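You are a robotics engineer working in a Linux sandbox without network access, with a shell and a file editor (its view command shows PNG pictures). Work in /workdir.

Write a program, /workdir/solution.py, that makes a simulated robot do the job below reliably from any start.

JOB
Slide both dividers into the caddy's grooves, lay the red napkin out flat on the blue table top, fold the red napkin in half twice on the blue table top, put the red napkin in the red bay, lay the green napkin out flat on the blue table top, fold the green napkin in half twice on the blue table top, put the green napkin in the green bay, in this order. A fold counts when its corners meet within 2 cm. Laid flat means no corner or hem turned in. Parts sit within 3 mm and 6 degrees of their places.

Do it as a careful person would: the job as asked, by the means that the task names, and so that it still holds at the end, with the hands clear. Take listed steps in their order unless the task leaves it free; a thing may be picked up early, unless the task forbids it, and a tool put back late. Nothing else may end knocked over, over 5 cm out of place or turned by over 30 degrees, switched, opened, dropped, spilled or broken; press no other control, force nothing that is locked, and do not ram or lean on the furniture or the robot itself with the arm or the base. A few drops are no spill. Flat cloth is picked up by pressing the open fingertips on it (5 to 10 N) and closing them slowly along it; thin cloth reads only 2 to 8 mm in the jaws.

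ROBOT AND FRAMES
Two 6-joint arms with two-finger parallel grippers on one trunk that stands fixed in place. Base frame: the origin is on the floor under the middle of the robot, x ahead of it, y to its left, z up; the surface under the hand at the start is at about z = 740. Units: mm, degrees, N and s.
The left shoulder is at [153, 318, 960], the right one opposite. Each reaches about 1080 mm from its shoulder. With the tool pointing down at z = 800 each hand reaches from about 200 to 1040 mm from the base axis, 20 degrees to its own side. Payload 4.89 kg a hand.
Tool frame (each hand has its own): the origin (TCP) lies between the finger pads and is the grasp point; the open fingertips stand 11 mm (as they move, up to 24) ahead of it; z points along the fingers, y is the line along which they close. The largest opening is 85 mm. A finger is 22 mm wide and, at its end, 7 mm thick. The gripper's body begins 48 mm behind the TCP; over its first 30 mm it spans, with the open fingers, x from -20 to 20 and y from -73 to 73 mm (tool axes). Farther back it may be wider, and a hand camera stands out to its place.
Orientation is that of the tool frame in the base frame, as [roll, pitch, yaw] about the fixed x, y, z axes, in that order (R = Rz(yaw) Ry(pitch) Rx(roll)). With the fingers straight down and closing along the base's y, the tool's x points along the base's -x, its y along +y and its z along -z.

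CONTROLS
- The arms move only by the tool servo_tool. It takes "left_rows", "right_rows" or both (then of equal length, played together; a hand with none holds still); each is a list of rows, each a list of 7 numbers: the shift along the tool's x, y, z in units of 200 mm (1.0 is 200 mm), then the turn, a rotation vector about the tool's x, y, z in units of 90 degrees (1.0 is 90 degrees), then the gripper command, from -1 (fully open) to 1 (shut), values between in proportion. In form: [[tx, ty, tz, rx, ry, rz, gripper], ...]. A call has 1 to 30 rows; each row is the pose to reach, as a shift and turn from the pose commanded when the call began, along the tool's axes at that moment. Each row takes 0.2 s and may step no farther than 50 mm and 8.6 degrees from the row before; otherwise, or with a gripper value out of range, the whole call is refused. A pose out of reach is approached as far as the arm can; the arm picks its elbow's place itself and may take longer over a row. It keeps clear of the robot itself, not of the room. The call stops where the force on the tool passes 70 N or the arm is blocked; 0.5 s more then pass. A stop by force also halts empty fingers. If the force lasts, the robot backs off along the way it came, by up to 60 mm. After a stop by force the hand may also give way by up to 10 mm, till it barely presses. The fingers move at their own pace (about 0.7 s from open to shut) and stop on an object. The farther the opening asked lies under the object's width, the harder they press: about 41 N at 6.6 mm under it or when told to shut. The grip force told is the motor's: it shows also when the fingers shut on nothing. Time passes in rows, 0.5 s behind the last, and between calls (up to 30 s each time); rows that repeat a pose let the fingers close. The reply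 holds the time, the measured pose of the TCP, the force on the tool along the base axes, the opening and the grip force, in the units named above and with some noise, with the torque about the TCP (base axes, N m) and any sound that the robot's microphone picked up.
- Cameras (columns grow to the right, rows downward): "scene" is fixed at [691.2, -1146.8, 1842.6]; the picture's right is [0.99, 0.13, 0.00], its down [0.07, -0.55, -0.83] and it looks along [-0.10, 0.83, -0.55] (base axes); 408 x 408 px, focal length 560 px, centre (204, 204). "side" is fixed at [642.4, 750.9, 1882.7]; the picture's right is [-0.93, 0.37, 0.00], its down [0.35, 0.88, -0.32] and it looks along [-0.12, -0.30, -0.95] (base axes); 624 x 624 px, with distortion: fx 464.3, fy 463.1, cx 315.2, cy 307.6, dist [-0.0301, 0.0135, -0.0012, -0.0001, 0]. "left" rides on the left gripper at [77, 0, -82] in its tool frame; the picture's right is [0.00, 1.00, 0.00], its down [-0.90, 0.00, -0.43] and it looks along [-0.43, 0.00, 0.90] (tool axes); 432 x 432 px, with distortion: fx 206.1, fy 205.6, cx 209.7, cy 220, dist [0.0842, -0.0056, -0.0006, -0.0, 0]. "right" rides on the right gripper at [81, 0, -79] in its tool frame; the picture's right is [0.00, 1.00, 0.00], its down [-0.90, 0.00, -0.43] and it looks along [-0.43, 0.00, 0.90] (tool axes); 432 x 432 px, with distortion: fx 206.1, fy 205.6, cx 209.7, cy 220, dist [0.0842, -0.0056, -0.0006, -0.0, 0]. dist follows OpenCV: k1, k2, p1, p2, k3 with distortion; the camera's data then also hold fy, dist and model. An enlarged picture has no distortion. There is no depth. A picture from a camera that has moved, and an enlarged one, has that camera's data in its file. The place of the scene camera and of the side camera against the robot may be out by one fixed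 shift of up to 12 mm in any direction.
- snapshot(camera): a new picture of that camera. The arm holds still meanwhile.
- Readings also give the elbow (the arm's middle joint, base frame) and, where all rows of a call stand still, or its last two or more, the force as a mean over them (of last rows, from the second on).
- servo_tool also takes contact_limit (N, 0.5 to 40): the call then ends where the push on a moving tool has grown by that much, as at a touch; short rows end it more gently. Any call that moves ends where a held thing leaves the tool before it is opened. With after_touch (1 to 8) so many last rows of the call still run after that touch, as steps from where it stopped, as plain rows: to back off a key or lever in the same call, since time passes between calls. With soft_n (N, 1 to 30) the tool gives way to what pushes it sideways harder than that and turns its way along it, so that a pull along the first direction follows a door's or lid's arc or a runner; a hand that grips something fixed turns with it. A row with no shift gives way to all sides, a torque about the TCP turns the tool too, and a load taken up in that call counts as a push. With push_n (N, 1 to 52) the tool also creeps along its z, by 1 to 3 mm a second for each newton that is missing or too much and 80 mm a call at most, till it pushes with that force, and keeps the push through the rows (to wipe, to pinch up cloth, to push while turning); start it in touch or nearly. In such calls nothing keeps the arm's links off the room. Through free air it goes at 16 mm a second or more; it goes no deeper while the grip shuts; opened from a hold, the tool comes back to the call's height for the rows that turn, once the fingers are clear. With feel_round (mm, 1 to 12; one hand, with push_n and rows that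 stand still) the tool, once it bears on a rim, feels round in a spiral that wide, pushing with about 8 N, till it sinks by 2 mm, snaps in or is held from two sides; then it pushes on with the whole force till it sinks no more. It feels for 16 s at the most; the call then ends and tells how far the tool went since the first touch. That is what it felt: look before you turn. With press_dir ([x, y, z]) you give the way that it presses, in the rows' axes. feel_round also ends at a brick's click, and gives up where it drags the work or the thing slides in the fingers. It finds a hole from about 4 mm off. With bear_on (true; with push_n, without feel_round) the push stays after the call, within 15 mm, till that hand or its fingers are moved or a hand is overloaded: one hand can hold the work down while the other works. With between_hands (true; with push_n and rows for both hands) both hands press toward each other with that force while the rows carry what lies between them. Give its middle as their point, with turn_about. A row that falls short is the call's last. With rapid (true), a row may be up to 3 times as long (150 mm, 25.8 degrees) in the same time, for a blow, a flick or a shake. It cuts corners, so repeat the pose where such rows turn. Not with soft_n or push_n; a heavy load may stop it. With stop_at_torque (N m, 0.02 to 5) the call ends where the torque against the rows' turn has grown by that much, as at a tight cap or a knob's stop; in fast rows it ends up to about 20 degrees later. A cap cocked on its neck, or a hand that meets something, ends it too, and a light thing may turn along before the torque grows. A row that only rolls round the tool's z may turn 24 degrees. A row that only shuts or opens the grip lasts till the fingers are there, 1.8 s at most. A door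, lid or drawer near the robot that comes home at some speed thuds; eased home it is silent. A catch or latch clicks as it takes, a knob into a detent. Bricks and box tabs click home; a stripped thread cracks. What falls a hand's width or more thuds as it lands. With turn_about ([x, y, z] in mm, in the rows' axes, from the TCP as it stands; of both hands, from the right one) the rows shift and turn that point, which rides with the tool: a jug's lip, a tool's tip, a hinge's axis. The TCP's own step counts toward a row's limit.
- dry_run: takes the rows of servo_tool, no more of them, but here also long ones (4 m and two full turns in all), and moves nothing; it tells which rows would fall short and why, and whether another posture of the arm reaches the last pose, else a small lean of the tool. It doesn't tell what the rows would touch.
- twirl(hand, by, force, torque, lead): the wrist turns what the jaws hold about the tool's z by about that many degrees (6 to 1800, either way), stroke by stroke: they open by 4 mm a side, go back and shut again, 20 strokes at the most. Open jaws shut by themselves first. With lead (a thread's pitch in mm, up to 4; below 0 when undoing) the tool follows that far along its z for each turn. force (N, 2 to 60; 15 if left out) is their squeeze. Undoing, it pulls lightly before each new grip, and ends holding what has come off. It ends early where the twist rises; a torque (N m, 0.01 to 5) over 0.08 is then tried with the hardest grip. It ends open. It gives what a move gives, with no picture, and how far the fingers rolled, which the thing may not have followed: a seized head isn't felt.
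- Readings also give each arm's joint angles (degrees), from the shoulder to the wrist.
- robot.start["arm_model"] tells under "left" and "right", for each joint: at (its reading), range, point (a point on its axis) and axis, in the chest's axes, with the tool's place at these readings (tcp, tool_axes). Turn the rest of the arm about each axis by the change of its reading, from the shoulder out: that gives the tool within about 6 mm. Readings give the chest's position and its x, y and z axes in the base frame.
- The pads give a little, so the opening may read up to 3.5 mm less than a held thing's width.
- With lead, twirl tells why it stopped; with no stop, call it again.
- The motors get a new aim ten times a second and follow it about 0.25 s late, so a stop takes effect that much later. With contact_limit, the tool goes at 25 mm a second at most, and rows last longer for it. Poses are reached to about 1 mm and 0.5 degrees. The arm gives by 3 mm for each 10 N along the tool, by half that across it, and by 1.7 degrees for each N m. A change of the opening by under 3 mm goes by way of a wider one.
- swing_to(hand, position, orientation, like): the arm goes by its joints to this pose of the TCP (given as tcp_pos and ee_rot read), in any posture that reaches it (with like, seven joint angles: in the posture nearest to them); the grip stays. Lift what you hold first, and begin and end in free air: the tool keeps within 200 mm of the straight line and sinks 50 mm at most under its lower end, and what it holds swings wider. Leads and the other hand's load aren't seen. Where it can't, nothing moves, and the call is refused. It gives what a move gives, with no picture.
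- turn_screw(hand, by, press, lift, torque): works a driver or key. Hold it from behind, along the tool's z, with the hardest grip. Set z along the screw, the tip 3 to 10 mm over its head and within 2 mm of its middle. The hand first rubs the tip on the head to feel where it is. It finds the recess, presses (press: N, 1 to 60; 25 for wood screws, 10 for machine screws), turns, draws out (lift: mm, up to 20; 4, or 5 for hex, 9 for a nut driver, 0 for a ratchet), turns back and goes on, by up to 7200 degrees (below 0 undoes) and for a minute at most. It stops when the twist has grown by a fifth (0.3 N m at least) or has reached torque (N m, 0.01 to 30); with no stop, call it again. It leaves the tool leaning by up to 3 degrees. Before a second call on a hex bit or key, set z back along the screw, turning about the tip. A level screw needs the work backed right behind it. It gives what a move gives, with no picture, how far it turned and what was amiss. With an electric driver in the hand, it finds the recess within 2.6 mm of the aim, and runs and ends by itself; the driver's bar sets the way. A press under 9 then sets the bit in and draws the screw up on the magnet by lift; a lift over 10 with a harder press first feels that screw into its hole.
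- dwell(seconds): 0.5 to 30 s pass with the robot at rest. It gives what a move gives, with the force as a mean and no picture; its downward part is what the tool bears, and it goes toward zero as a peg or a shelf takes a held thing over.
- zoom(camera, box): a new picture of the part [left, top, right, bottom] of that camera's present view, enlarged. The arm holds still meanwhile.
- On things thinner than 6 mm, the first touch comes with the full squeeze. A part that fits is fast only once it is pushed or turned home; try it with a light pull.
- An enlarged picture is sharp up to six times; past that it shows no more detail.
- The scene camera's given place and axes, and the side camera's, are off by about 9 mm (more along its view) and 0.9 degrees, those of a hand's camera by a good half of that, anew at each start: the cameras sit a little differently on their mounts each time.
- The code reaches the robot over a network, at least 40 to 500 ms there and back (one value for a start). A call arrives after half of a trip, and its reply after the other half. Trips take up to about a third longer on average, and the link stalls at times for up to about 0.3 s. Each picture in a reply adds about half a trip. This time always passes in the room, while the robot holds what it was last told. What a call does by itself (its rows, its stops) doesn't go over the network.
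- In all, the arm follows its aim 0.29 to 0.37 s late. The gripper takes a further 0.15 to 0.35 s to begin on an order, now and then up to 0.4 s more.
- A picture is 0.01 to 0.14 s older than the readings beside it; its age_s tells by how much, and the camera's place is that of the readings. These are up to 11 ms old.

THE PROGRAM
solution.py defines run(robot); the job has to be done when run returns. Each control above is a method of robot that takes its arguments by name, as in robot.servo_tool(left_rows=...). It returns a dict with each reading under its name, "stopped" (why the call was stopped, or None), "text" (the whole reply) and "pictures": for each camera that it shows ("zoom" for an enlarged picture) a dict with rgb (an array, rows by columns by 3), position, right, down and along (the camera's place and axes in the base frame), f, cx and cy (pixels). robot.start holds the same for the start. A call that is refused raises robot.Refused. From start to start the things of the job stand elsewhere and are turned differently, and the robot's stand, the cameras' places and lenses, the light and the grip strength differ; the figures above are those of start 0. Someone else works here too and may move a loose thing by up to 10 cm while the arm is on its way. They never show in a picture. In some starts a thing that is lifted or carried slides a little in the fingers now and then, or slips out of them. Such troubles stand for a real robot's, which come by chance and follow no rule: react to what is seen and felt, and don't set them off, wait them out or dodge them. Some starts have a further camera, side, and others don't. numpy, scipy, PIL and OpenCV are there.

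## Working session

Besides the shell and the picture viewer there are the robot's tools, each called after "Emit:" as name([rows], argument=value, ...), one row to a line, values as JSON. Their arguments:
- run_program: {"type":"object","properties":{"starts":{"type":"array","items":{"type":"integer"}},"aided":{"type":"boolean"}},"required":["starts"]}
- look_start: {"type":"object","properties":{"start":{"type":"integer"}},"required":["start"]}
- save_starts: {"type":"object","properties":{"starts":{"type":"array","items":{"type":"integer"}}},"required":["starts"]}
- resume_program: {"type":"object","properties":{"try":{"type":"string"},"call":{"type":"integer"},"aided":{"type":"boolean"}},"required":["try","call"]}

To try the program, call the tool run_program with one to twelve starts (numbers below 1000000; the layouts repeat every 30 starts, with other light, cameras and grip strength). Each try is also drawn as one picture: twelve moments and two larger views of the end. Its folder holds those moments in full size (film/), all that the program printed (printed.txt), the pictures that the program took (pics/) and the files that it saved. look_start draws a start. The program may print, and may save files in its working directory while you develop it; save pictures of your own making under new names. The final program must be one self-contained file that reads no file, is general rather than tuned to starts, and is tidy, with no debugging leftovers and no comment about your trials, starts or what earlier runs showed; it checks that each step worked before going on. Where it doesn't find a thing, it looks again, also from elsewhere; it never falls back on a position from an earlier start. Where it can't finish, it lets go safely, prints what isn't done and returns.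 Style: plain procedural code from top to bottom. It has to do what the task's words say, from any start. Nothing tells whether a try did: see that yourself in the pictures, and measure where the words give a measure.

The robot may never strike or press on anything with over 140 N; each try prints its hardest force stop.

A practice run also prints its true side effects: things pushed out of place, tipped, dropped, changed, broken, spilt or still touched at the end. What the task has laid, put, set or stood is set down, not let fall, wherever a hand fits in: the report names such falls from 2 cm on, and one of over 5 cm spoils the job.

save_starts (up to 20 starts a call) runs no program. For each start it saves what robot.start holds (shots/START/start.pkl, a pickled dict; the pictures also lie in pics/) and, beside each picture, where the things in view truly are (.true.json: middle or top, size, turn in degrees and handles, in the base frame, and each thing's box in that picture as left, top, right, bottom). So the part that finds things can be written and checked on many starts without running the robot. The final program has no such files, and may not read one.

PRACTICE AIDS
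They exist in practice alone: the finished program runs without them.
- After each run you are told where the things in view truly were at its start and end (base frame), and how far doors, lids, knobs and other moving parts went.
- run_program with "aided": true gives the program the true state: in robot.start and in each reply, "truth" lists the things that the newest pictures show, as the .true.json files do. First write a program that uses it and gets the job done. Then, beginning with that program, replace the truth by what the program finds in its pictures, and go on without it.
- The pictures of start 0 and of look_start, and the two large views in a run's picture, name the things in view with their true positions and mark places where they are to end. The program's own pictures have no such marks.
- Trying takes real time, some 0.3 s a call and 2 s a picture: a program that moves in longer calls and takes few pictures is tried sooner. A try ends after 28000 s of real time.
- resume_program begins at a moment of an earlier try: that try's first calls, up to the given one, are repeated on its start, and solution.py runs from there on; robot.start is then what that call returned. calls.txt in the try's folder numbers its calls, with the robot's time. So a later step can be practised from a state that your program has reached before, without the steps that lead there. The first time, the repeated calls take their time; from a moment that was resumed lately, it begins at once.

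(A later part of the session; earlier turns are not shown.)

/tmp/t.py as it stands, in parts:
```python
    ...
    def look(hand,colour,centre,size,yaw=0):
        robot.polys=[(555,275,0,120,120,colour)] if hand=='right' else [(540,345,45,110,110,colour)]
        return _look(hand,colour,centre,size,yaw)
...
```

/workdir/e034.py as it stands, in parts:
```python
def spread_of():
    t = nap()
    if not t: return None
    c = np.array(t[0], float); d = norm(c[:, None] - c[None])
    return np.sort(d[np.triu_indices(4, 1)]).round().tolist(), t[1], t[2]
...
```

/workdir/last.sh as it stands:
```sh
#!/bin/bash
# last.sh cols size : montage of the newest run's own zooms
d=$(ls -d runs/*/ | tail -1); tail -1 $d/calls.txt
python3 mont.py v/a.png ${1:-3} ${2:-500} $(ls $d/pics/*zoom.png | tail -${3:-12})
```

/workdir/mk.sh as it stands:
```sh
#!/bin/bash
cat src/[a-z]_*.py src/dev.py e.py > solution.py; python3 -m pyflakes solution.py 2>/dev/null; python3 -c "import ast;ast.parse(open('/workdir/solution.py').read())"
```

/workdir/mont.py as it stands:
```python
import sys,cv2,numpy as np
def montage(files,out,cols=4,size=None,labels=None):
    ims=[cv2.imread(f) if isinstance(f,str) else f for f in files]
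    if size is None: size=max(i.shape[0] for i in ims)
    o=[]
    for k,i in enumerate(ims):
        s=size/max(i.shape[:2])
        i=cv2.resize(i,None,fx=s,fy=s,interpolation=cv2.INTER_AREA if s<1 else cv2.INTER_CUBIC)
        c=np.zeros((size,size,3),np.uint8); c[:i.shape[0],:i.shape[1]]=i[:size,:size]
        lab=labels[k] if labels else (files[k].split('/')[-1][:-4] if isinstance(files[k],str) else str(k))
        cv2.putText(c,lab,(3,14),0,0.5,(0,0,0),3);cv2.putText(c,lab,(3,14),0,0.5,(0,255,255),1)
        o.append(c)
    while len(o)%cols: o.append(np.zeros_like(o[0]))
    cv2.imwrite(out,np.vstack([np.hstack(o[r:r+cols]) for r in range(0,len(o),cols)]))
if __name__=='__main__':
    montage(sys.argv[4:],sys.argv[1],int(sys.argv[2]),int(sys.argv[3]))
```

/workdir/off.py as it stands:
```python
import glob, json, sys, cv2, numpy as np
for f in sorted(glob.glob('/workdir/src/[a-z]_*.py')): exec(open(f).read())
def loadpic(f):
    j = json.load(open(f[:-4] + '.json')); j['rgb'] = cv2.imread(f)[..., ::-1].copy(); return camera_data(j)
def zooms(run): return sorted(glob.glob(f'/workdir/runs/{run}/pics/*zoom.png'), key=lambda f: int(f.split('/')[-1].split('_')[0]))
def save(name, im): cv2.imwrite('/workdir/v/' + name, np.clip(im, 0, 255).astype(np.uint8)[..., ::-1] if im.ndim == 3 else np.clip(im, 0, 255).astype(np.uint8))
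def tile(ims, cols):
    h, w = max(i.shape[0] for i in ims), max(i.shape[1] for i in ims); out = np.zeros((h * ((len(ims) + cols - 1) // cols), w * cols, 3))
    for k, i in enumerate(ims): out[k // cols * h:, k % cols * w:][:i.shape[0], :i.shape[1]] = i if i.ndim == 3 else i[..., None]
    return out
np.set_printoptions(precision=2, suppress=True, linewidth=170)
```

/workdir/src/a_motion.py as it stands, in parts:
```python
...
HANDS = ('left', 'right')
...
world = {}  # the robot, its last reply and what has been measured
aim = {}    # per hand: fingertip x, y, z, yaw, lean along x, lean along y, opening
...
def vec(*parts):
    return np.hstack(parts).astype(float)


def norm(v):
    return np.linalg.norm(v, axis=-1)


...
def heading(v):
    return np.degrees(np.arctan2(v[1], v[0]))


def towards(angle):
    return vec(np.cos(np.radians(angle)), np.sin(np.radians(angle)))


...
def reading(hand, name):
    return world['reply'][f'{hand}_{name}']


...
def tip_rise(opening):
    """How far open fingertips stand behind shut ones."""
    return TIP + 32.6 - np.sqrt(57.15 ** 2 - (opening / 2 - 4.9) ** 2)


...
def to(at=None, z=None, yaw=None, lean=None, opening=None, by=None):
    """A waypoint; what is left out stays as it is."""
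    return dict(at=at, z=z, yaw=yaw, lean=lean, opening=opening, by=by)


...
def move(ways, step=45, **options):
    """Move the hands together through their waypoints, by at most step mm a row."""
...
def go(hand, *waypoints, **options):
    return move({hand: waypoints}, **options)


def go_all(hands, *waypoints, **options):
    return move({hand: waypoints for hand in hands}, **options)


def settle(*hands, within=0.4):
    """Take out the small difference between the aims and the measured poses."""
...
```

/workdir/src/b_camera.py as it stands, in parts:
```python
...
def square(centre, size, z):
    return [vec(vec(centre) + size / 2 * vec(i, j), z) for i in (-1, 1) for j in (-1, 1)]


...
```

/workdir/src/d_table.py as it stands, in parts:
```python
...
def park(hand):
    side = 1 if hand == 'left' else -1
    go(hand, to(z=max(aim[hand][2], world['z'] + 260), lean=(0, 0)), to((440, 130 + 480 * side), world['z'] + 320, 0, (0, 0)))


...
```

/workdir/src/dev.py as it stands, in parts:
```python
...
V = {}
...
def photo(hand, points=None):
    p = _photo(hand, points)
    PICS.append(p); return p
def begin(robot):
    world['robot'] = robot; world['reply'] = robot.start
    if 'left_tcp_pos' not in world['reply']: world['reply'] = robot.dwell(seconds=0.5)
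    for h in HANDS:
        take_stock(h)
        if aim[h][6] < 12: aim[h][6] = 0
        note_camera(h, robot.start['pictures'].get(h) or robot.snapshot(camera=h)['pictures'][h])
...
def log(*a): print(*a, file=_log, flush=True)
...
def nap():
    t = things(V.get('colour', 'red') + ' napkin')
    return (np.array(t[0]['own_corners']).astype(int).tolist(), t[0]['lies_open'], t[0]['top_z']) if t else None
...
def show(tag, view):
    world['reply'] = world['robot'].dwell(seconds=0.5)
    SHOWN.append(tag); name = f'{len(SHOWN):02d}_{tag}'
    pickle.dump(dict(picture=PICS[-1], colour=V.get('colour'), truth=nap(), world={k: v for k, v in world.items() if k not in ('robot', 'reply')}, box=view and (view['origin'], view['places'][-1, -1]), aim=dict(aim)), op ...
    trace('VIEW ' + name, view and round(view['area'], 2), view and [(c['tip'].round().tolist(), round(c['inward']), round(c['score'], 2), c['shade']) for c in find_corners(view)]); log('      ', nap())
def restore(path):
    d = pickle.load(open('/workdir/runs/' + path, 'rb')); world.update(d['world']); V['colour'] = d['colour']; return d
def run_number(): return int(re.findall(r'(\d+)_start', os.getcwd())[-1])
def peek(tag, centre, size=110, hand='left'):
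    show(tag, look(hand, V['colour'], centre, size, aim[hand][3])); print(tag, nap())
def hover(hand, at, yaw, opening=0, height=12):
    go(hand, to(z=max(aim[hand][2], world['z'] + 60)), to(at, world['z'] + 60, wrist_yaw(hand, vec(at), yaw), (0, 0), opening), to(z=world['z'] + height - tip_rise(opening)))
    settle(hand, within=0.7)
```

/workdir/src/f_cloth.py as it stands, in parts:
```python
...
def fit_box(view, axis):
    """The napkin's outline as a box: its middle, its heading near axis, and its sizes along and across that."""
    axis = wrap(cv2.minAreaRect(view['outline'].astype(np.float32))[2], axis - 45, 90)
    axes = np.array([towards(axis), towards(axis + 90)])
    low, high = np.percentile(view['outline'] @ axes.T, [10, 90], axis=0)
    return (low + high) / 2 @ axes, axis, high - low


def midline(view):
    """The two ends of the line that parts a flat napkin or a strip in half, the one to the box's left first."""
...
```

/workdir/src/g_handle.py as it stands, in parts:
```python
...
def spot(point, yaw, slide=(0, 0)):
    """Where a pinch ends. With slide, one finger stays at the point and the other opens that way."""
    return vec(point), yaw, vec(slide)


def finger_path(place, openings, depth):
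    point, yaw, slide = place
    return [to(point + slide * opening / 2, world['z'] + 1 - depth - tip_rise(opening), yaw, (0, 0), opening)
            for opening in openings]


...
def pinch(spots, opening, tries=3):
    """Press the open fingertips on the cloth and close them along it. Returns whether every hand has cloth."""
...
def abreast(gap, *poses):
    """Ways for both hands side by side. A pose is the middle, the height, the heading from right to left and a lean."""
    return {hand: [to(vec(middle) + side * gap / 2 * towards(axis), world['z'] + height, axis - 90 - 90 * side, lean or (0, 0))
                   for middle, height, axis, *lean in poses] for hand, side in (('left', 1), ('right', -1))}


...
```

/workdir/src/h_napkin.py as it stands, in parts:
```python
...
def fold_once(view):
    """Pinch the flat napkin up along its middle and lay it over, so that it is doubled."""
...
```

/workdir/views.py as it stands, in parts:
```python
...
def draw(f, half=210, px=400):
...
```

```bash
cd /workdir; for s in 0 4 8 3; do echo "== $s"; awk '/VIEW .*_heap/{f=1} f{print} /VIEW .*_triangle/{if(f){getline; print; exit}}' runs/034_start$s/log.txt | grep -v "down\|again\|VIEW" | sed 's/\.0\b//g' | paste - - | sed 's/  */ /g' | cut -c1-220; done; python3 views.py 034 heap 4 150 400 && python3 - <<'E'
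exec(open('/workdir/views.py').read().split("if __name__")[0])
save('a.png', tile([draw(f,150,500) for f in ('/workdir/runs/034_start4/01_heap.pkl','/workdir/runs/034_start9/01_heap.pkl')]+[draw(f,200,500) for f in ('/workdir/runs/034_start4/02_kite.pkl','/workdir/runs/034_start9/02_kite.pkl','/workdir/runs/034_start4/03_triangle.pkl','/workdir/runs/034_start3/03_triangle.pkl')],3))
E
```

```text
== 0
 ([[462, 781, 741], [390, 681, 764], [434, 593, 741], [567, 773, 741]], 0.31, 801)	282 [257] shut {'left': (6.1, 2.5, 40.5)}
 ([[462, 781, 741], [391, 682, 764], [454, 585, 747], [573, 768, 741]], 0.3, 801)	291 [284] carried {'left': ([410, 240, 1130], 2.5)}
 ([[448, 186, 787], [412, 220, 872], [394, 247, 1069], [355, 227, 926]], 0.13, 1141)	295 [297] carried {'left': ([690, 510, 746], 2.5)}
 ([[467, 242, 741], [547, 351, 741], [638, 488, 741], [584, 429, 741]], 0.38, 774)	 ([[467, 242, 741], [547, 351, 741], [638, 488, 741], [584, 429, 741]], 0.38, 774)
311 [332] shut {'right': (5.6, 0, 33)}	 ([[487, 260, 740], [547, 349, 741], [638, 488, 741], [584, 430, 741]], 0.37, 771)
321 [358] shut {'right': (5.4, 1.6, 40.6)}	 ([[492, 267, 745], [548, 345, 744], [638, 488, 741], [584, 430, 741]], 0.36, 768)
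324 [368] carried {'left': ([660, 500, 1010], 2.5), 'right': ([660, 200, 1010], 1.6)}	 ([[657, 199, 1015], [665, 331, 809], [650, 506, 951], [641, 402, 828]], 0.23, 1032)
328 [380] carried {'left': ([400, 500, 744], 2.5), 'right': ([400, 200, 744], 1.6)}	 ([[399, 199, 749], [609, 353, 741], [432, 463, 740], [514, 409, 741]], 0.48, 766)
 ([[399, 199, 749], [609, 353, 741], [433, 462, 741], [514, 409, 741]], 0.49, 770)	
== 4
 ([[462, 781, 741], [390, 681, 764], [434, 593, 741], [567, 773, 741]], 0.31, 801)	158 [148] shut {'left': (10.9, 2.6, 4.5)}
 ([[462, 782, 741], [391, 682, 764], [453, 585, 743], [575, 765, 741]], 0.3, 801)	169 [179] carried {'left': ([410, 240, 1130], 2)}
 ([[391, 181, 788], [390, 225, 878], [423, 259, 1073], [451, 276, 926]], 0.12, 1144)	173 [195] carried {'left': ([690, 510, 746], 2)}
 ([[440, 275, 742], [526, 354, 741], [650, 492, 745], [629, 386, 741]], 0.39, 774)	 ([[440, 275, 742], [526, 354, 741], [650, 492, 745], [629, 386, 741]], 0.39, 774)
193 [242] shut {'right': (7.1, 4.5, 4)}	 ([[458, 288, 740], [526, 352, 741], [649, 492, 745], [629, 386, 741]], 0.37, 772)
199 [263] carried {'left': ([660, 500, 1010], 2), 'right': ([660, 200, 1010], 2)}	 ([[660, 199, 1008], [687, 336, 803], [652, 505, 954], [626, 386, 845]], 0.23, 1025)
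203 [274] carried {'left': ([400, 500, 744], 2), 'right': ([400, 200, 744], 2)}	 ([[399, 199, 742], [615, 333, 747], [423, 474, 741], [511, 372, 741]], 0.53, 763)
 ([[399, 199, 742], [615, 333, 747], [417, 479, 741], [511, 372, 741]], 0.55, 769)	
== 8
 ([[462, 781, 741], [390, 681, 764], [434, 593, 741], [567, 773, 741]], 0.31, 801)	184 [166] shut {'left': (8.6, 1.7, 41.8)}
 ([[462, 781, 741], [391, 682, 764], [453, 585, 745], [574, 767, 741]], 0.3, 802)	194 [194] carried {'left': ([410, 240, 1130], 1.7)}
 ([[434, 179, 789], [416, 219, 874], [399, 248, 1071], [366, 222, 927]], 0.13, 1144)	198 [209] carried {'left': ([690, 510, 746], 1.7)}
 ([[488, 246, 741], [570, 362, 748], [638, 494, 741], [614, 430, 741]], 0.37, 776)	 ([[488, 246, 741], [570, 362, 748], [638, 495, 741], [614, 430, 741]], 0.37, 776)
215 [252] shut {'right': (5.2, 1.4, 41.8)}	 ([[503, 266, 740], [571, 357, 742], [638, 495, 741], [614, 430, 740]], 0.36, 773)
218 [263] carried {'left': ([660, 500, 1010], 1.7), 'right': ([660, 200, 1010], 1.4)}	 ([[669, 192, 995], [689, 343, 799], [649, 511, 952], [663, 404, 825]], 0.17, 1025)
222 [276] carried {'left': ([400, 500, 744], 1.7), 'right': ([400, 200, 744], 1.4)}	 ([[419, 188, 743], [617, 348, 743], [439, 470, 741], [538, 396, 741]], 0.49, 767)
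 ([[419, 188, 743], [617, 348, 743], [442, 470, 741], [538, 396, 741]], 0.5, 774)	
== 3
 ([[692, 796, 759], [682, 703, 741], [690, 562, 741], [730, 737, 741]], 0.25, 789)	216 [198] shut {'left': (3.8, 3.9, 19.7)}
 ([[692, 795, 760], [682, 703, 741], [705, 559, 741], [736, 738, 741]], 0.24, 785)	228 [234] carried {'left': ([410, 240, 1130], 2.3)}
 ([[411, 185, 819], [434, 215, 877], [462, 254, 1122], [392, 238, 970]], 0.11, 1151)	232 [249] carried {'left': ([690, 510, 746], 2.3)}
 ([[487, 287, 741], [564, 335, 741], [731, 514, 741], [586, 411, 742]], 0.38, 768)	 ([[487, 287, 741], [564, 335, 741], [731, 514, 741], [586, 411, 741]], 0.38, 768)
246 [287] shut {'right': (4.3, 0.1, 16.7)}	 ([[510, 303, 740], [562, 340, 741], [731, 513, 741], [585, 412, 741]], 0.37, 766)
268 [343] shut {'right': (9.2, 6.3, 9.4)}	 ([[521, 307, 748], [567, 340, 741], [731, 513, 741], [585, 411, 740]], 0.37, 766)
274 [364] carried {'left': ([660, 500, 1010], 2.9), 'right': ([660, 200, 1010], 2.2)}	 ([[664, 201, 1016], [669, 365, 804], [695, 540, 992], [660, 404, 882]], 0.15, 1030)
277 [376] carried {'left': ([400, 500, 744], 2.9), 'right': ([400, 200, 744], 2.2)}	 ([[405, 203, 751], [610, 355, 742], [393, 544, 774], [490, 400, 741]], 0.5, 774)
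 ([[405, 201, 751], [609, 354, 742], [416, 576, 746], [488, 391, 741]], 0.56, 769)	
```

View /workdir/v/a.png

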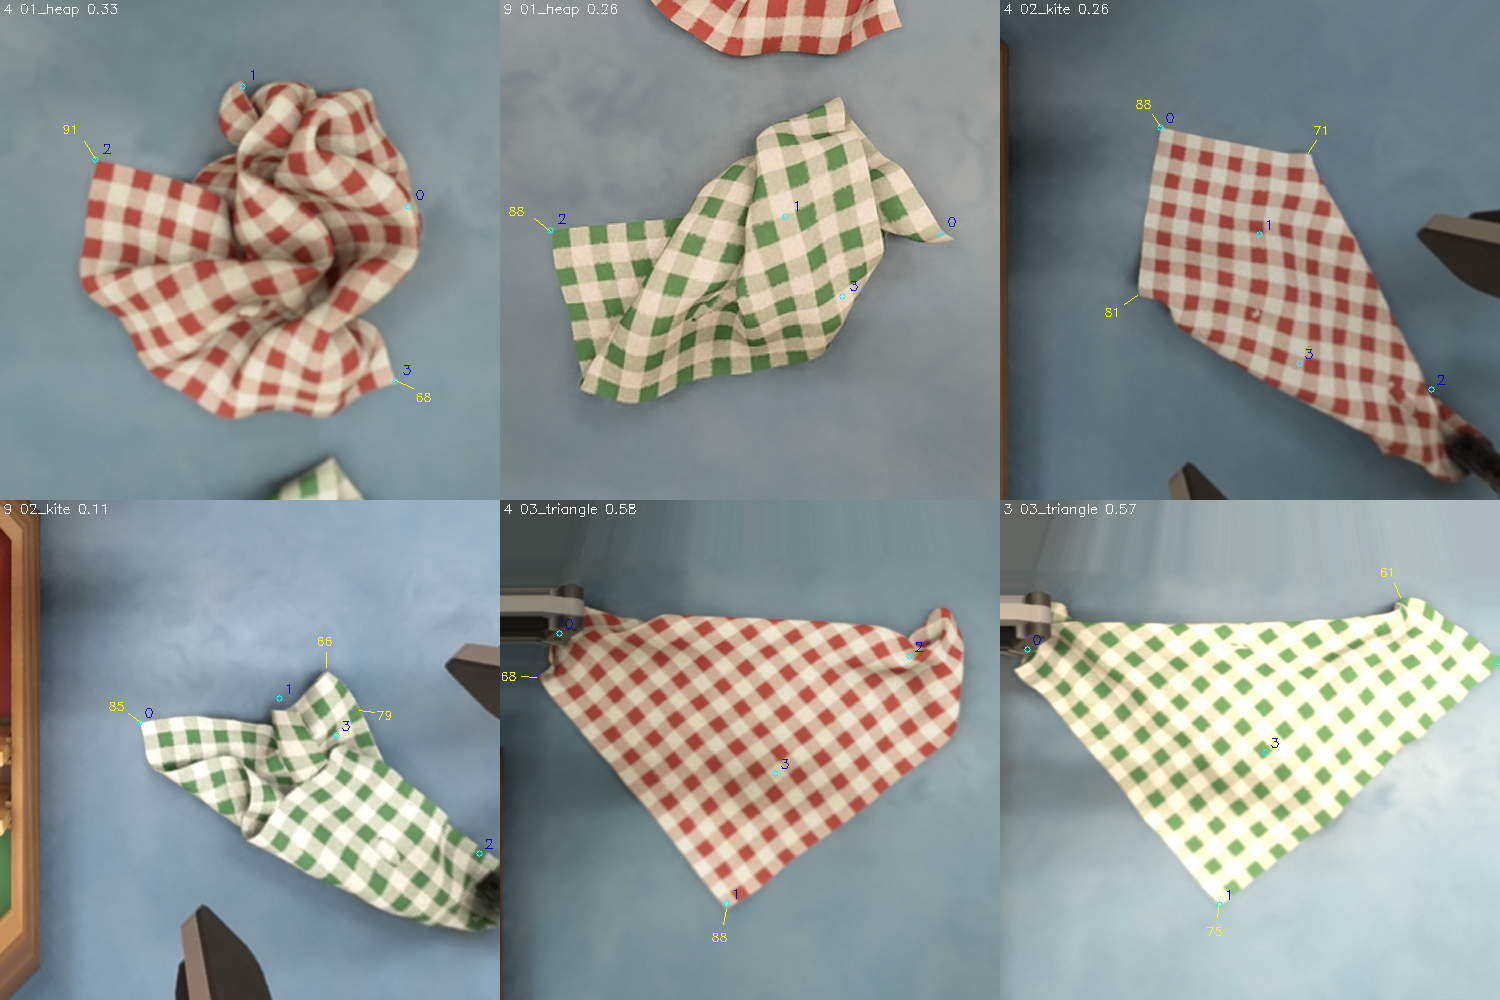

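```bash
cd /workdir; cat > e.py <<'E'
def run(robot):
    begin(robot)
    restore('034_start4/04_flat.pkl'); colour = V['colour']; z = 740
    go('right', to(by=(-60, -60, 60))); park('right')
    tip, u, c = vec(417, 206), towards(45), 24
    hinge = tip + c * u
    hover('left', hinge + 8 * u, -45, 44, 40); go('left', to(z=z + 3 - tip_rise(44)), step=8)
    go('left', to(hinge + 1 * u, z + 3, opening=0), to(), to(), to(), step=2); print('tab', nap()[0], reading('left', 'gripper_width'))
    go('left', to(hinge + 15 * u, z + 30), to(hinge + 45 * u, z + 42), to(hinge + 75 * u, z + 25), to(hinge + 85 * u, z + 3), to(), step=10); print('back', nap()[0], reading('left', 'force'))
    go('left', to(hinge + 75 * u, z + 25), to(hinge + 45 * u, z + 42), to(hinge + 10 * u, z + 25), to(hinge + 2 * u, z + 14), step=10); print('out', nap()[0])
    go('left', to(opening=30), to(), to(), to(z=z + 60), step=15); print('free', nap()[0])
    peek('a', tip + 20 * u)
    tip0, u0 = vec(721, 200), towards(135)
    hover('left', tip0 + 50 * u0, 45, 10); go('left', to(z=z - 0.5 - tip_rise(10)), step=4); print('on tuck', nap()[0][0], reading('left', 'force'))
    for d in (70, 90, 110):
        go('left', to(tip0 + d * u0), step=5); print(d, nap()[0][0], reading('left', 'force'))
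    go('left', to(tip0 + 45 * u0), step=5); print('out', nap()[0][0], reading('left', 'force'))
    go('left', to(z=z + 30), step=10)
    peek('b', tip0 + 50 * u0, 160)
    peek('c', (560, 350), 400)
E
./mk.sh
```

```text
(no output)
```

Emit:
resume_program(try="034_start4", call=117, aided=true)

```text
start 4: the program ran to its end; ended at 290 s after 28 calls; force stops 0; side effects: none; picture: runs/039_start4/film.png
truly, at the start (base frame, mm): divider middle [560.0, 312.0, 766.0], turned -92.0 degrees; divider middle [656.0, 281.0, 766.0], turned -73.0 degrees; red napkin middle [475.0, 701.0, 759.0], its own corners [[462.0, 781.0, 741.0], [390.0, 681.0, 764.0], [434.0, 593.0, 741.0], [567.0, 773.0, 741.0]], 31% lying open; blue table top top [608.0, 380.0, 740.0], turned -90.0 degrees; red bay top [463.0, 45.0, 746.0], turned -90.0 degrees; green napkin middle [695.0, 690.0, 757.0], its own corners [[692.0, 796.0, 759.0], [682.0, 703.0, 741.0], [690.0, 562.0, 741.0], [730.0, 737.0, 741.0]], 25% lying open; green bay top [715.0, 45.0, 746.0], turned -90.0 degrees; table caddy middle [589.0, 45.0, 762.0], turned -90.0 degrees; light switch rocker middle [884.0, -200.0, 1143.0], turned to 7.0 degrees (shut -7.0, open 7.0)
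truly, at the end (base frame, mm): divider middle [567.0, 44.0, 772.0], turned -90.0 degrees; divider middle [611.0, 44.0, 772.0], turned -90.0 degrees; red napkin middle [567.0, 350.0, 741.0], its own corners [[715.0, 203.0, 741.0], [719.0, 492.0, 745.0], [417.0, 498.0, 741.0], [419.0, 209.0, 754.0]], 97% lying open; blue table top top [608.0, 380.0, 740.0], turned -90.0 degrees; red bay top [463.0, 45.0, 746.0], turned -90.0 degrees; green napkin middle [695.0, 690.0, 757.0], its own corners [[692.0, 796.0, 759.0], [682.0, 703.0, 741.0], [690.0, 562.0, 741.0], [730.0, 737.0, 741.0]], 25% lying open; green bay top [715.0, 45.0, 746.0], turned -90.0 degrees; table caddy middle [589.0, 45.0, 762.0], turned -90.0 degrees
truly, parts that move: light switch rocker turns from -7 (shut) to 7 (open) degrees: 7 at the start, 7 to 7 on the way, 7 at the end
tab [[692, 233, 741], [718, 495, 745], [416, 500, 741], [431, 228, 766]] 1.7
back [[692, 233, 741], [718, 495, 745], [416, 500, 741], [490, 287, 766]] [0.1, 0.0, -0.2]
out [[692, 233, 741], [718, 495, 745], [416, 500, 741], [432, 228, 777]]
free [[692, 233, 741], [718, 495, 745], [416, 500, 741], [418, 209, 754]]
a ([[692, 233, 741], [718, 495, 745], [416, 500, 741], [418, 209, 754]], 0.96, 757.0)
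on tuck [711, 206, 741] [-1.2, 0.7, 4.0]
70 [697, 220, 741] [-0.1, -1.1, 2.8]
90 [682, 235, 741] [0.3, -1.0, 2.6]
110 [669, 248, 741] [1.9, -1.7, 5.6]
out [714, 205, 741] [-0.9, 0.9, 5.8]
b ([[715, 203, 741], [719, 492, 745], [417, 498, 741], [419, 209, 754]], 0.97, 754.0)
c ([[715, 203, 741], [719, 492, 745], [417, 498, 741], [419, 209, 754]], 0.97, 754.0)
```

```bash
cd /workdir; ./last.sh 3 432 3; grep STOP $(ls -d runs/*/ | tail -1)/log.txt | cut -c1-250
```

```text
145 289.8 s dwell
```

View /workdir/v/a.png

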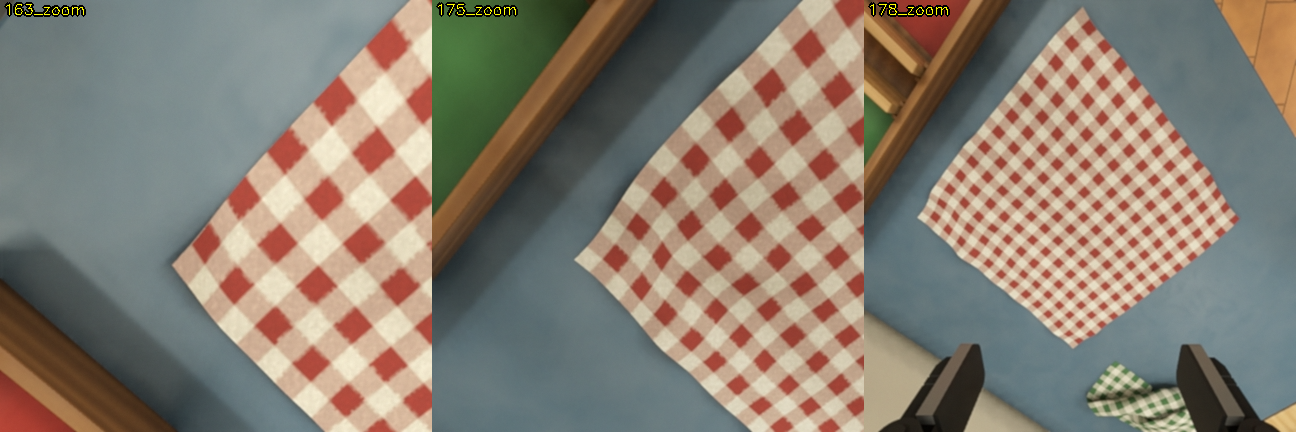

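```bash
cd /workdir; cat > e.py <<'E'
def uncurl(hinge, u, yaw):
    z = world['z']
    hover('left', hinge + 8 * u, yaw, 44, 40); go('left', to(z=z + 5 - tip_rise(44)), step=8)
    go('left', to(hinge + 1 * u, z + 5, opening=0), to(), to(), to(), step=2); log('tab', nap()[0], reading('left', 'gripper_width'))
    go('left', to(hinge + 15 * u, z + 32), to(hinge + 45 * u, z + 42), to(hinge + 75 * u, z + 25), to(hinge + 85 * u, z + 1.5), to(), step=10); log('back', nap()[0], reading('left', 'force'))
    go('left', to(hinge + 75 * u, z + 25), to(hinge + 45 * u, z + 42), to(hinge + 20 * u, z + 32), to(opening=24), to(), to(hinge - 15 * u), to(z=z + 60), step=10); print('free', nap()[0])
def rub(tip, u, yaw):
    z = world['z']
    hover('left', tip + 50 * u, yaw, 10); go('left', to(z=z - 0.5 - tip_rise(10)), step=4)
    go('left', to(tip + 110 * u), to(tip + 45 * u), to(z=z + 30), step=8)
def prepare():
    restore('034_start4/04_flat.pkl'); colour = V['colour']
    go('right', to(by=(-60, -60, 60))); park('right')
    uncurl(vec(417, 206) + 24 * towards(45), towards(45), -45); rub(vec(721, 200), towards(135), 45)
    view = look('left', colour, (560, 350), 420); show('flat', view); print('flat', nap())
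    fold_once(view)
    view = look('left', colour, (490, 345), 380); show('strip', view); print('strip', nap())
    return view
def state(tag): print(tag, nap()[0], spread_of()[0][-1], nap()[2], reading('left', 'gripper_width'))
def run(robot):
    begin(robot); view = prepare(); z = 740; colour = V['colour']
    view['box'] = fit_box(view, 90); a, b = midline(view); middle = (a + b) / 2; axis = heading(a - b) % 360
    pinch({'left': spot(middle, axis - 180)}, 76, tries=1); state('shut')
    go('left', to(z=z + 150), to(), to(), step=20); state('hang')
    go('right', to((560, -60), z + 200, 180, (0, 0))); go('right', to((480, 60), z + 160, -90, (0, 40))); photo('right', square(middle, 200, z + 60) + square(middle, 200, z + 160)); park('right')
    go('left', to((400, 290), yaw=-90), to((305, 290), z + 140, lean=(-25, 0)), to(z=z + 20), step=20); state('edge')
    go('left', to((335, 290), z + 13), to((400, 290), z + 10), to((510, 290), z + 6, lean=(0, 0)), step=15); state('laid')
    go('left', to(opening=24), to(), to(), to(by=(0, 0, 70)), step=12)
    view = look('left', colour, (480, 290), 260); show('packet', view); state('packet')
    go('left', to((480, 420), z + 130, 90, (0, -45), 85)); photo('left', square((480, 290), 200, z))
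E
./mk.sh
```

```text
(no output)
```

Emit:
resume_program(try="034_start4", call=117, aided=true)

```text
start 4: the program crashed; ended at 333 s after 39 calls; force stops 0; side effects: napkin red is still touched; picture: runs/040_start4/film.png
truly, at the start (base frame, mm): divider middle [560.0, 312.0, 766.0], turned -92.0 degrees; divider middle [656.0, 281.0, 766.0], turned -73.0 degrees; red napkin middle [475.0, 701.0, 759.0], its own corners [[462.0, 781.0, 741.0], [390.0, 681.0, 764.0], [434.0, 593.0, 741.0], [567.0, 773.0, 741.0]], 31% lying open; blue table top top [608.0, 380.0, 740.0], turned -90.0 degrees; red bay top [463.0, 45.0, 746.0], turned -90.0 degrees; green napkin middle [695.0, 690.0, 757.0], its own corners [[692.0, 796.0, 759.0], [682.0, 703.0, 741.0], [690.0, 562.0, 741.0], [730.0, 737.0, 741.0]], 25% lying open; green bay top [715.0, 45.0, 746.0], turned -90.0 degrees; table caddy middle [589.0, 45.0, 762.0], turned -90.0 degrees; light switch rocker middle [884.0, -200.0, 1143.0], turned to 7.0 degrees (shut -7.0, open 7.0)
truly, at the end (base frame, mm): divider middle [567.0, 44.0, 772.0], turned -90.0 degrees; divider middle [611.0, 44.0, 772.0], turned -90.0 degrees; red napkin middle [481.0, 345.0, 746.0], its own corners [[555.0, 231.0, 741.0], [532.0, 460.0, 746.0], [541.0, 477.0, 745.0], [558.0, 232.0, 741.0]], 38% lying open; blue table top top [608.0, 380.0, 740.0], turned -90.0 degrees; red bay top [463.0, 45.0, 746.0], turned -90.0 degrees; green napkin middle [695.0, 690.0, 757.0], its own corners [[692.0, 796.0, 759.0], [682.0, 703.0, 741.0], [690.0, 562.0, 741.0], [730.0, 737.0, 741.0]], 25% lying open; green bay top [715.0, 45.0, 746.0], turned -90.0 degrees; table caddy middle [589.0, 45.0, 762.0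], turned -90.0 degrees
truly, parts that move: light switch rocker turns from -7 (shut) to 7 (open) degrees: 7 at the start, 7 to 7 on the way, 7 at the end
free [[692, 233, 741], [719, 496, 745], [416, 500, 741], [418, 208, 741]]
flat ([[709, 211, 741], [720, 493, 745], [416, 500, 741], [420, 207, 741]], 0.96, 752.0)
strip ([[550, 197, 741], [550, 494, 747], [548, 499, 744], [553, 198, 741]], 0.51, 750.0)
Traceback (most recent call last):
  File "solution.py", line 1029, in run
    pinch({'left': spot(middle, axis - 180)}, 76, tries=1); state('shut')
                                                            ~~~~~^^^^^^^^
  File "solution.py", line 1025, in state
    def state(tag): print(tag, nap()[0], spread_of()[0][-1], nap()[2], reading('left', 'gripper_width'))
                                         ^^^^^^^^^
NameError: name 'spread_of' is not defined. Did you mean: 'spread_out'?
```

```bash
cd /workdir; ./last.sh 3 432 5; grep "STOP\|tab\|back" $(ls -d runs/*/ | tail -1)/log.txt | cut -c1-250
```

```text
156 333.3 s servo_tool
tab [[692, 233, 741], [719, 496, 745], [416, 500, 741], [432, 226, 765]] 1.8
back [[692, 233, 741], [719, 496, 745], [416, 500, 741], [491, 285, 762]] [-0.1, -0.5, 1.6]
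```

View /workdir/v/a.png

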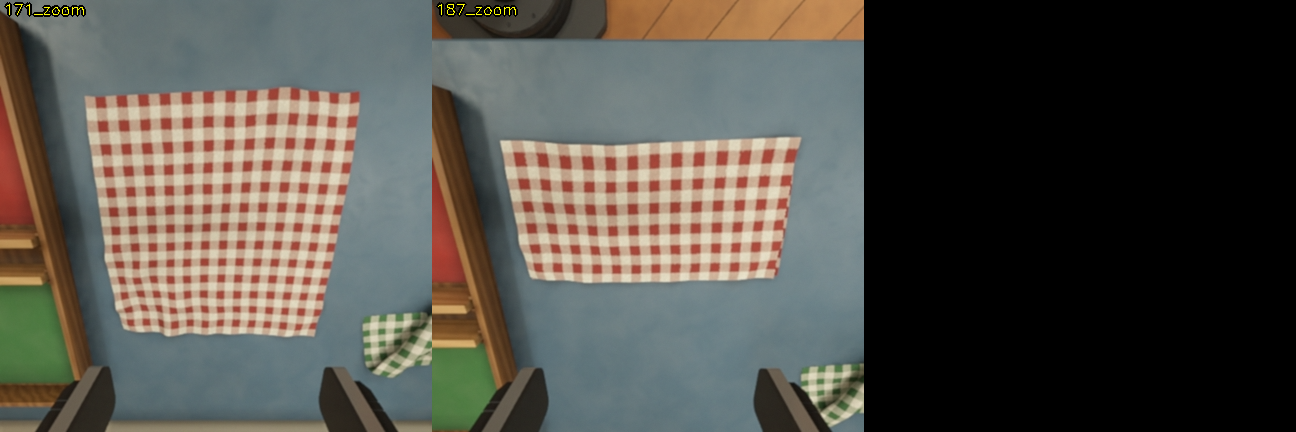

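```bash
cd /workdir; tail -12 runs/040_start4/calls.txt; cat >> src/dev.py <<'E'
def spread_of():
    t = nap()
    if not t: return None
    c = np.array(t[0], float); d = norm(c[:, None] - c[None])
    return np.sort(d[np.triu_indices(4, 1)]).round().tolist(), t[1], t[2]
def state(tag): print(tag, *((nap()[0], spread_of()[0][-1], nap()[2]) if nap() else ()), [reading(h, 'gripper_width') for h in HANDS if aim[h][6] < 5])
E
python3 - <<'E'
s=open('/workdir/e.py').read()
s=s.replace("def state(tag): print(tag, nap()[0], spread_of()[0][-1], nap()[2], reading('left', 'gripper_width'))\n","")
s=s.replace("begin(robot); view = prepare(); z = 740; colour = V['colour']","begin(robot); d = restore('040_start4/02_strip.pkl'); z = 740; colour = V['colour']; view = look('left', colour, (490, 345), 380)")
open('/workdir/e.py','w').write(s)
E
./mk.sh; ls runs/040_start4
```

```text
145 302.1 s servo_tool
146 304.9 s servo_tool
147 309.4 s servo_tool
148 313.6 s servo_tool
149 318.2 s servo_tool
150 321.6 s servo_tool
151 321.9 s zoom
152 323.3 s dwell
153 325.3 s servo_tool
154 326.3 s servo_tool
155 328.7 s servo_tool
156 333.3 s servo_tool
01_flat.pkl
02_strip.pkl
calls.txt
film
film.png
log.txt
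pics
printed.txt
solution.py
```

Emit:
resume_program(try="040_start4", call=152, aided=true)

```text
start 4: the program ran to its end; ended at 388 s after 25 calls; force stops 0; side effects: none; picture: runs/041_start4/film.png
truly, at the start (base frame, mm): divider middle [560.0, 312.0, 766.0], turned -92.0 degrees; divider middle [656.0, 281.0, 766.0], turned -73.0 degrees; red napkin middle [475.0, 701.0, 759.0], its own corners [[462.0, 781.0, 741.0], [390.0, 681.0, 764.0], [434.0, 593.0, 741.0], [567.0, 773.0, 741.0]], 31% lying open; blue table top top [608.0, 380.0, 740.0], turned -90.0 degrees; red bay top [463.0, 45.0, 746.0], turned -90.0 degrees; green napkin middle [695.0, 690.0, 757.0], its own corners [[692.0, 796.0, 759.0], [682.0, 703.0, 741.0], [690.0, 562.0, 741.0], [730.0, 737.0, 741.0]], 25% lying open; green bay top [715.0, 45.0, 746.0], turned -90.0 degrees; table caddy middle [589.0, 45.0, 762.0], turned -90.0 degrees; light switch rocker middle [884.0, -200.0, 1143.0], turned to 7.0 degrees (shut -7.0, open 7.0)
truly, at the end (base frame, mm): divider middle [567.0, 44.0, 772.0], turned -90.0 degrees; divider middle [611.0, 44.0, 772.0], turned -90.0 degrees; red napkin middle [457.0, 298.0, 743.0], its own corners [[383.0, 237.0, 742.0], [382.0, 244.0, 741.0], [366.0, 244.0, 741.0], [363.0, 250.0, 741.0]], 27% lying open; blue table top top [608.0, 380.0, 740.0], turned -90.0 degrees; red bay top [463.0, 45.0, 746.0], turned -90.0 degrees; green napkin middle [695.0, 690.0, 757.0], its own corners [[692.0, 796.0, 759.0], [682.0, 703.0, 741.0], [690.0, 562.0, 741.0], [730.0, 737.0, 741.0]], 25% lying open; green bay top [715.0, 45.0, 746.0], turned -90.0 degrees; table caddy middle [589.0, 45.0, 762.0], turned -90.0 degrees
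truly, parts that move: light switch rocker turns from -7 (shut) to 7 (open) degrees: 7 at the start, 7 to 7 on the way, 7 at the end
shut [[547, 221, 741], [547, 469, 746], [544, 483, 745], [550, 222, 741]] 262.0 774.0 [2.5]
hang [[536, 341, 768], [537, 372, 766], [538, 369, 754], [530, 352, 748]] 31.0 919.0 [2.5]
edge [[292, 249, 637], [318, 231, 635], [320, 237, 621], [309, 241, 617]] 34.0 785.0 [2.5]
laid [[383, 237, 742], [382, 244, 741], [366, 244, 741], [363, 250, 741]] 24.0 775.0 [2.5]
packet [[383, 237, 742], [382, 244, 741], [366, 244, 741], [363, 250, 741]] 24.0 762.0 []
```

```bash
cd /workdir; ./last.sh 3 432 3; grep "STOP\|shut\|again" $(ls -d runs/*/ | tail -1)/log.txt | cut -c1-250
```

```text
177 388.1 s zoom
343 [136] shut {'left': (0.4, 2.7, 6.0)}
345 [142] again {'left': (2.5, 20.9)}
```

View /workdir/v/a.png

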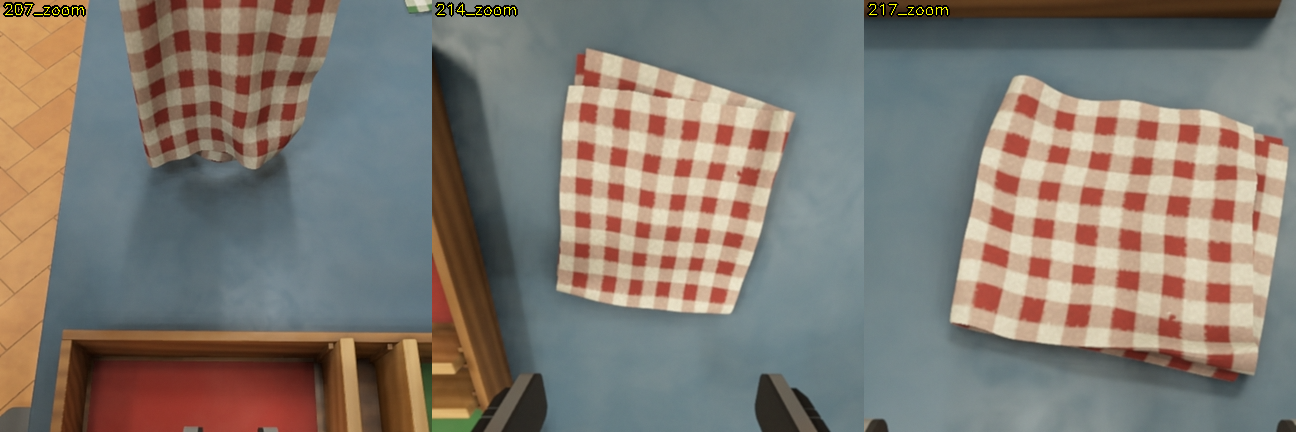

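```bash
cd /workdir; cat > e_fold.py <<'E'
def gather(spots, opening, end):
    move({hand: finger_path(place, [opening], -60) + finger_path(place, [opening], -10) for hand, place in spots.items()})
    settle(*spots, within=1.0)
    move({hand: finger_path(place, [opening], 2.5) for hand, place in spots.items()}, step=4.5)
    depth = {hand: 2.5 + np.clip((7 - reading(hand, 'force')[2]) / 2.5, -4, 2) for hand in spots}
    move({hand: finger_path(place, np.linspace(opening, end, int((opening - end) / 5) + 1), depth[hand]) for hand, place in spots.items()})
    state('gathered')
    move({hand: finger_path(place, [end], -6) + finger_path(place, np.linspace(end, opening, 4), -6) for hand, place in spots.items()})
    state('opened')
    move({hand: finger_path(place, [opening], depth[hand]) for hand, place in spots.items()}, step=4.5)
    move({hand: finger_path(place, np.linspace(opening, 0, int(opening / 5) + 1), depth[hand]) for hand, place in spots.items()})
def fold2(view, w, two=False, lean=0):
    view['box'] = fit_box(view, 90); left, right = midline(view)
    middle, axis, gap = (left + right) / 2, heading(left - right) % 360, 127
    move(abreast(gap + 40, (middle, 160, axis)))
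    spots = {'left': spot(middle + gap / 2 * towards(axis), axis - 180), 'right': spot(middle - gap / 2 * towards(axis), axis)}
    if two: gather(spots, w, 18)
    else: pinch(spots, w, tries=1)
    state('shut'); free = 113 - (w - 76) / 2 - ((w - 18) / 2 if two else 0)
    move(abreast(gap, (middle, free + 37, axis)), step=20); state('hang')
    swing = [(middle + (vec(400, 290) - middle) * part, 150, axis + (90 - axis) * part) for part in np.arange(1, 10) / 9]
    move(abreast(gap, *swing, ((312, 290), 140, 90, -25, 0), ((312, 290), 20, 90, -25, 0)), step=20)
    move(abreast(gap, ((340, 290), 13, 90, -25, 0), ((400, 290), 10, 90, -25, 0), ((392 + free, 290), 6, 90, lean, 0)), step=15); state('laid')
    go_all(HANDS, to(opening=20, by=(0, 0, 3)), to(), to(by=(20 if two or lean else 0, 0, 15)), to(by=(25 if two or lean else 0, 0, 60)), step=8); park('right')
    view = look('left', V['colour'], (480, 290), 260); show('packet', view); state('packet')
    return view
def side_photo(centre, z=740):
    go('left', to(vec(centre) + (-20, 150), z + 90, 90, (0, -55), 85)); photo('left', square(centre, 170, z)); go('left', to(z=z + 200, yaw=0, lean=(0, 0)))
def from_strip():
    restore('040_start4/02_strip.pkl'); return look('left', V['colour'], (490, 345), 380)
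E
(cat e_fold.py; cat <<'E'
def run(robot):
    begin(robot); n = run_number()
    view = fold2(from_strip(), 76, two=n % 2 == 1); side_photo(view['middle'])
E
) > e.py; ./mk.sh
```

```text
(no output)
```

Emit:
resume_program(try="040_start4", call=152, aided=true)

```text
start 4: the program ran to its end; ended at 395 s after 22 calls; force stops 0; side effects: none; picture: runs/042_start4/film.png
truly, at the start (base frame, mm): divider middle [560.0, 312.0, 766.0], turned -92.0 degrees; divider middle [656.0, 281.0, 766.0], turned -73.0 degrees; red napkin middle [475.0, 701.0, 759.0], its own corners [[462.0, 781.0, 741.0], [390.0, 681.0, 764.0], [434.0, 593.0, 741.0], [567.0, 773.0, 741.0]], 31% lying open; blue table top top [608.0, 380.0, 740.0], turned -90.0 degrees; red bay top [463.0, 45.0, 746.0], turned -90.0 degrees; green napkin middle [695.0, 690.0, 757.0], its own corners [[692.0, 796.0, 759.0], [682.0, 703.0, 741.0], [690.0, 562.0, 741.0], [730.0, 737.0, 741.0]], 25% lying open; green bay top [715.0, 45.0, 746.0], turned -90.0 degrees; table caddy middle [589.0, 45.0, 762.0], turned -90.0 degrees; light switch rocker middle [884.0, -200.0, 1143.0], turned to 7.0 degrees (shut -7.0, open 7.0)
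truly, at the end (base frame, mm): divider middle [567.0, 44.0, 772.0], turned -90.0 degrees; divider middle [611.0, 44.0, 772.0], turned -90.0 degrees; red napkin middle [460.0, 286.0, 743.0], its own corners [[395.0, 216.0, 743.0], [403.0, 204.0, 741.0], [389.0, 213.0, 741.0], [387.0, 216.0, 741.0]], 26% lying open; blue table top top [608.0, 380.0, 740.0], turned -90.0 degrees; red bay top [463.0, 45.0, 746.0], turned -90.0 degrees; green napkin middle [695.0, 690.0, 757.0], its own corners [[692.0, 796.0, 759.0], [682.0, 703.0, 741.0], [690.0, 562.0, 741.0], [730.0, 737.0, 741.0]], 25% lying open; green bay top [715.0, 45.0, 746.0], turned -90.0 degrees
truly, parts that move: light switch rocker turns from -7 (shut) to 7 (open) degrees: 7 at the start, 7 to 7 on the way, 7 at the end
shut [[556, 232, 741], [560, 451, 745], [551, 466, 745], [559, 234, 741]] 234.0 777.0 [2.8, 3.8]
hang [[548, 351, 777], [562, 361, 786], [549, 366, 771], [546, 357, 766]] 26.0 923.0 [2.8, 3.3]
laid [[395, 216, 742], [403, 204, 741], [389, 213, 741], [387, 216, 741]] 20.0 780.0 [2.8, 3.4]
packet [[395, 216, 743], [403, 204, 741], [389, 213, 741], [387, 216, 741]] 20.0 757.0 []
```

Emit:
resume_program(try="040_start4", call=152, aided=true)

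```text
start 4: the program ran to its end; ended at 402 s after 23 calls; force stops 0; side effects: none; picture: runs/043_start4/film.png
truly, at the start (base frame, mm): divider middle [560.0, 312.0, 766.0], turned -92.0 degrees; divider middle [656.0, 281.0, 766.0], turned -73.0 degrees; red napkin middle [475.0, 701.0, 759.0], its own corners [[462.0, 781.0, 741.0], [390.0, 681.0, 764.0], [434.0, 593.0, 741.0], [567.0, 773.0, 741.0]], 31% lying open; blue table top top [608.0, 380.0, 740.0], turned -90.0 degrees; red bay top [463.0, 45.0, 746.0], turned -90.0 degrees; green napkin middle [695.0, 690.0, 757.0], its own corners [[692.0, 796.0, 759.0], [682.0, 703.0, 741.0], [690.0, 562.0, 741.0], [730.0, 737.0, 741.0]], 25% lying open; green bay top [715.0, 45.0, 746.0], turned -90.0 degrees; table caddy middle [589.0, 45.0, 762.0], turned -90.0 degrees; light switch rocker middle [884.0, -200.0, 1143.0], turned to 7.0 degrees (shut -7.0, open 7.0)
truly, at the end (base frame, mm): divider middle [567.0, 44.0, 772.0], turned -90.0 degrees; divider middle [611.0, 44.0, 772.0], turned -90.0 degrees; red napkin middle [456.0, 289.0, 743.0], its own corners [[389.0, 223.0, 744.0], [389.0, 215.0, 741.0], [376.0, 224.0, 741.0], [386.0, 217.0, 742.0]], 27% lying open; blue table top top [608.0, 380.0, 740.0], turned -90.0 degrees; red bay top [463.0, 45.0, 746.0], turned -90.0 degrees; green napkin middle [695.0, 690.0, 757.0], its own corners [[692.0, 796.0, 759.0], [682.0, 703.0, 741.0], [690.0, 562.0, 741.0], [730.0, 737.0, 741.0]], 25% lying open; green bay top [715.0, 45.0, 746.0], turned -90.0 degrees
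truly, parts that move: light switch rocker turns from -7 (shut) to 7 (open) degrees: 7 at the start, 7 to 7 on the way, 7 at the end
gathered [[550, 226, 741], [550, 464, 747], [547, 471, 744], [554, 227, 741]] 245.0 769.0 []
opened [[550, 225, 741], [549, 468, 746], [546, 474, 744], [554, 226, 741]] 249.0 773.0 []
shut [[552, 261, 742], [550, 433, 746], [545, 445, 744], [554, 258, 741]] 187.0 797.0 [3.0, 3.7]
hang [[548, 351, 776], [550, 363, 773], [539, 368, 759], [548, 361, 769]] 26.0 916.0 [3.0, 3.7]
laid [[389, 223, 744], [388, 215, 741], [375, 225, 741], [385, 218, 742]] 16.0 802.0 [3.0, 3.7]
packet [[389, 223, 744], [389, 215, 741], [376, 224, 741], [386, 217, 742]] 16.0 755.0 []
```

```bash
cd /workdir; python3 mont.py v/a.png 4 400 $(ls runs/042*/pics/*zoom.png | tail -2) $(ls runs/043*/pics/*zoom.png | tail -2); grep "STOP\|shut\|again" runs/04[23]*/log.txt | cut -c1-250
```

```text
runs/042_start4/log.txt:359 [99] shut {'left': (0.2, 3.8, 6.8), 'right': (7.7, 7.5, 12.2)}
runs/042_start4/log.txt:361 [110] again {'left': (2.8, 21.1), 'right': (3.8, 21.1)}
```

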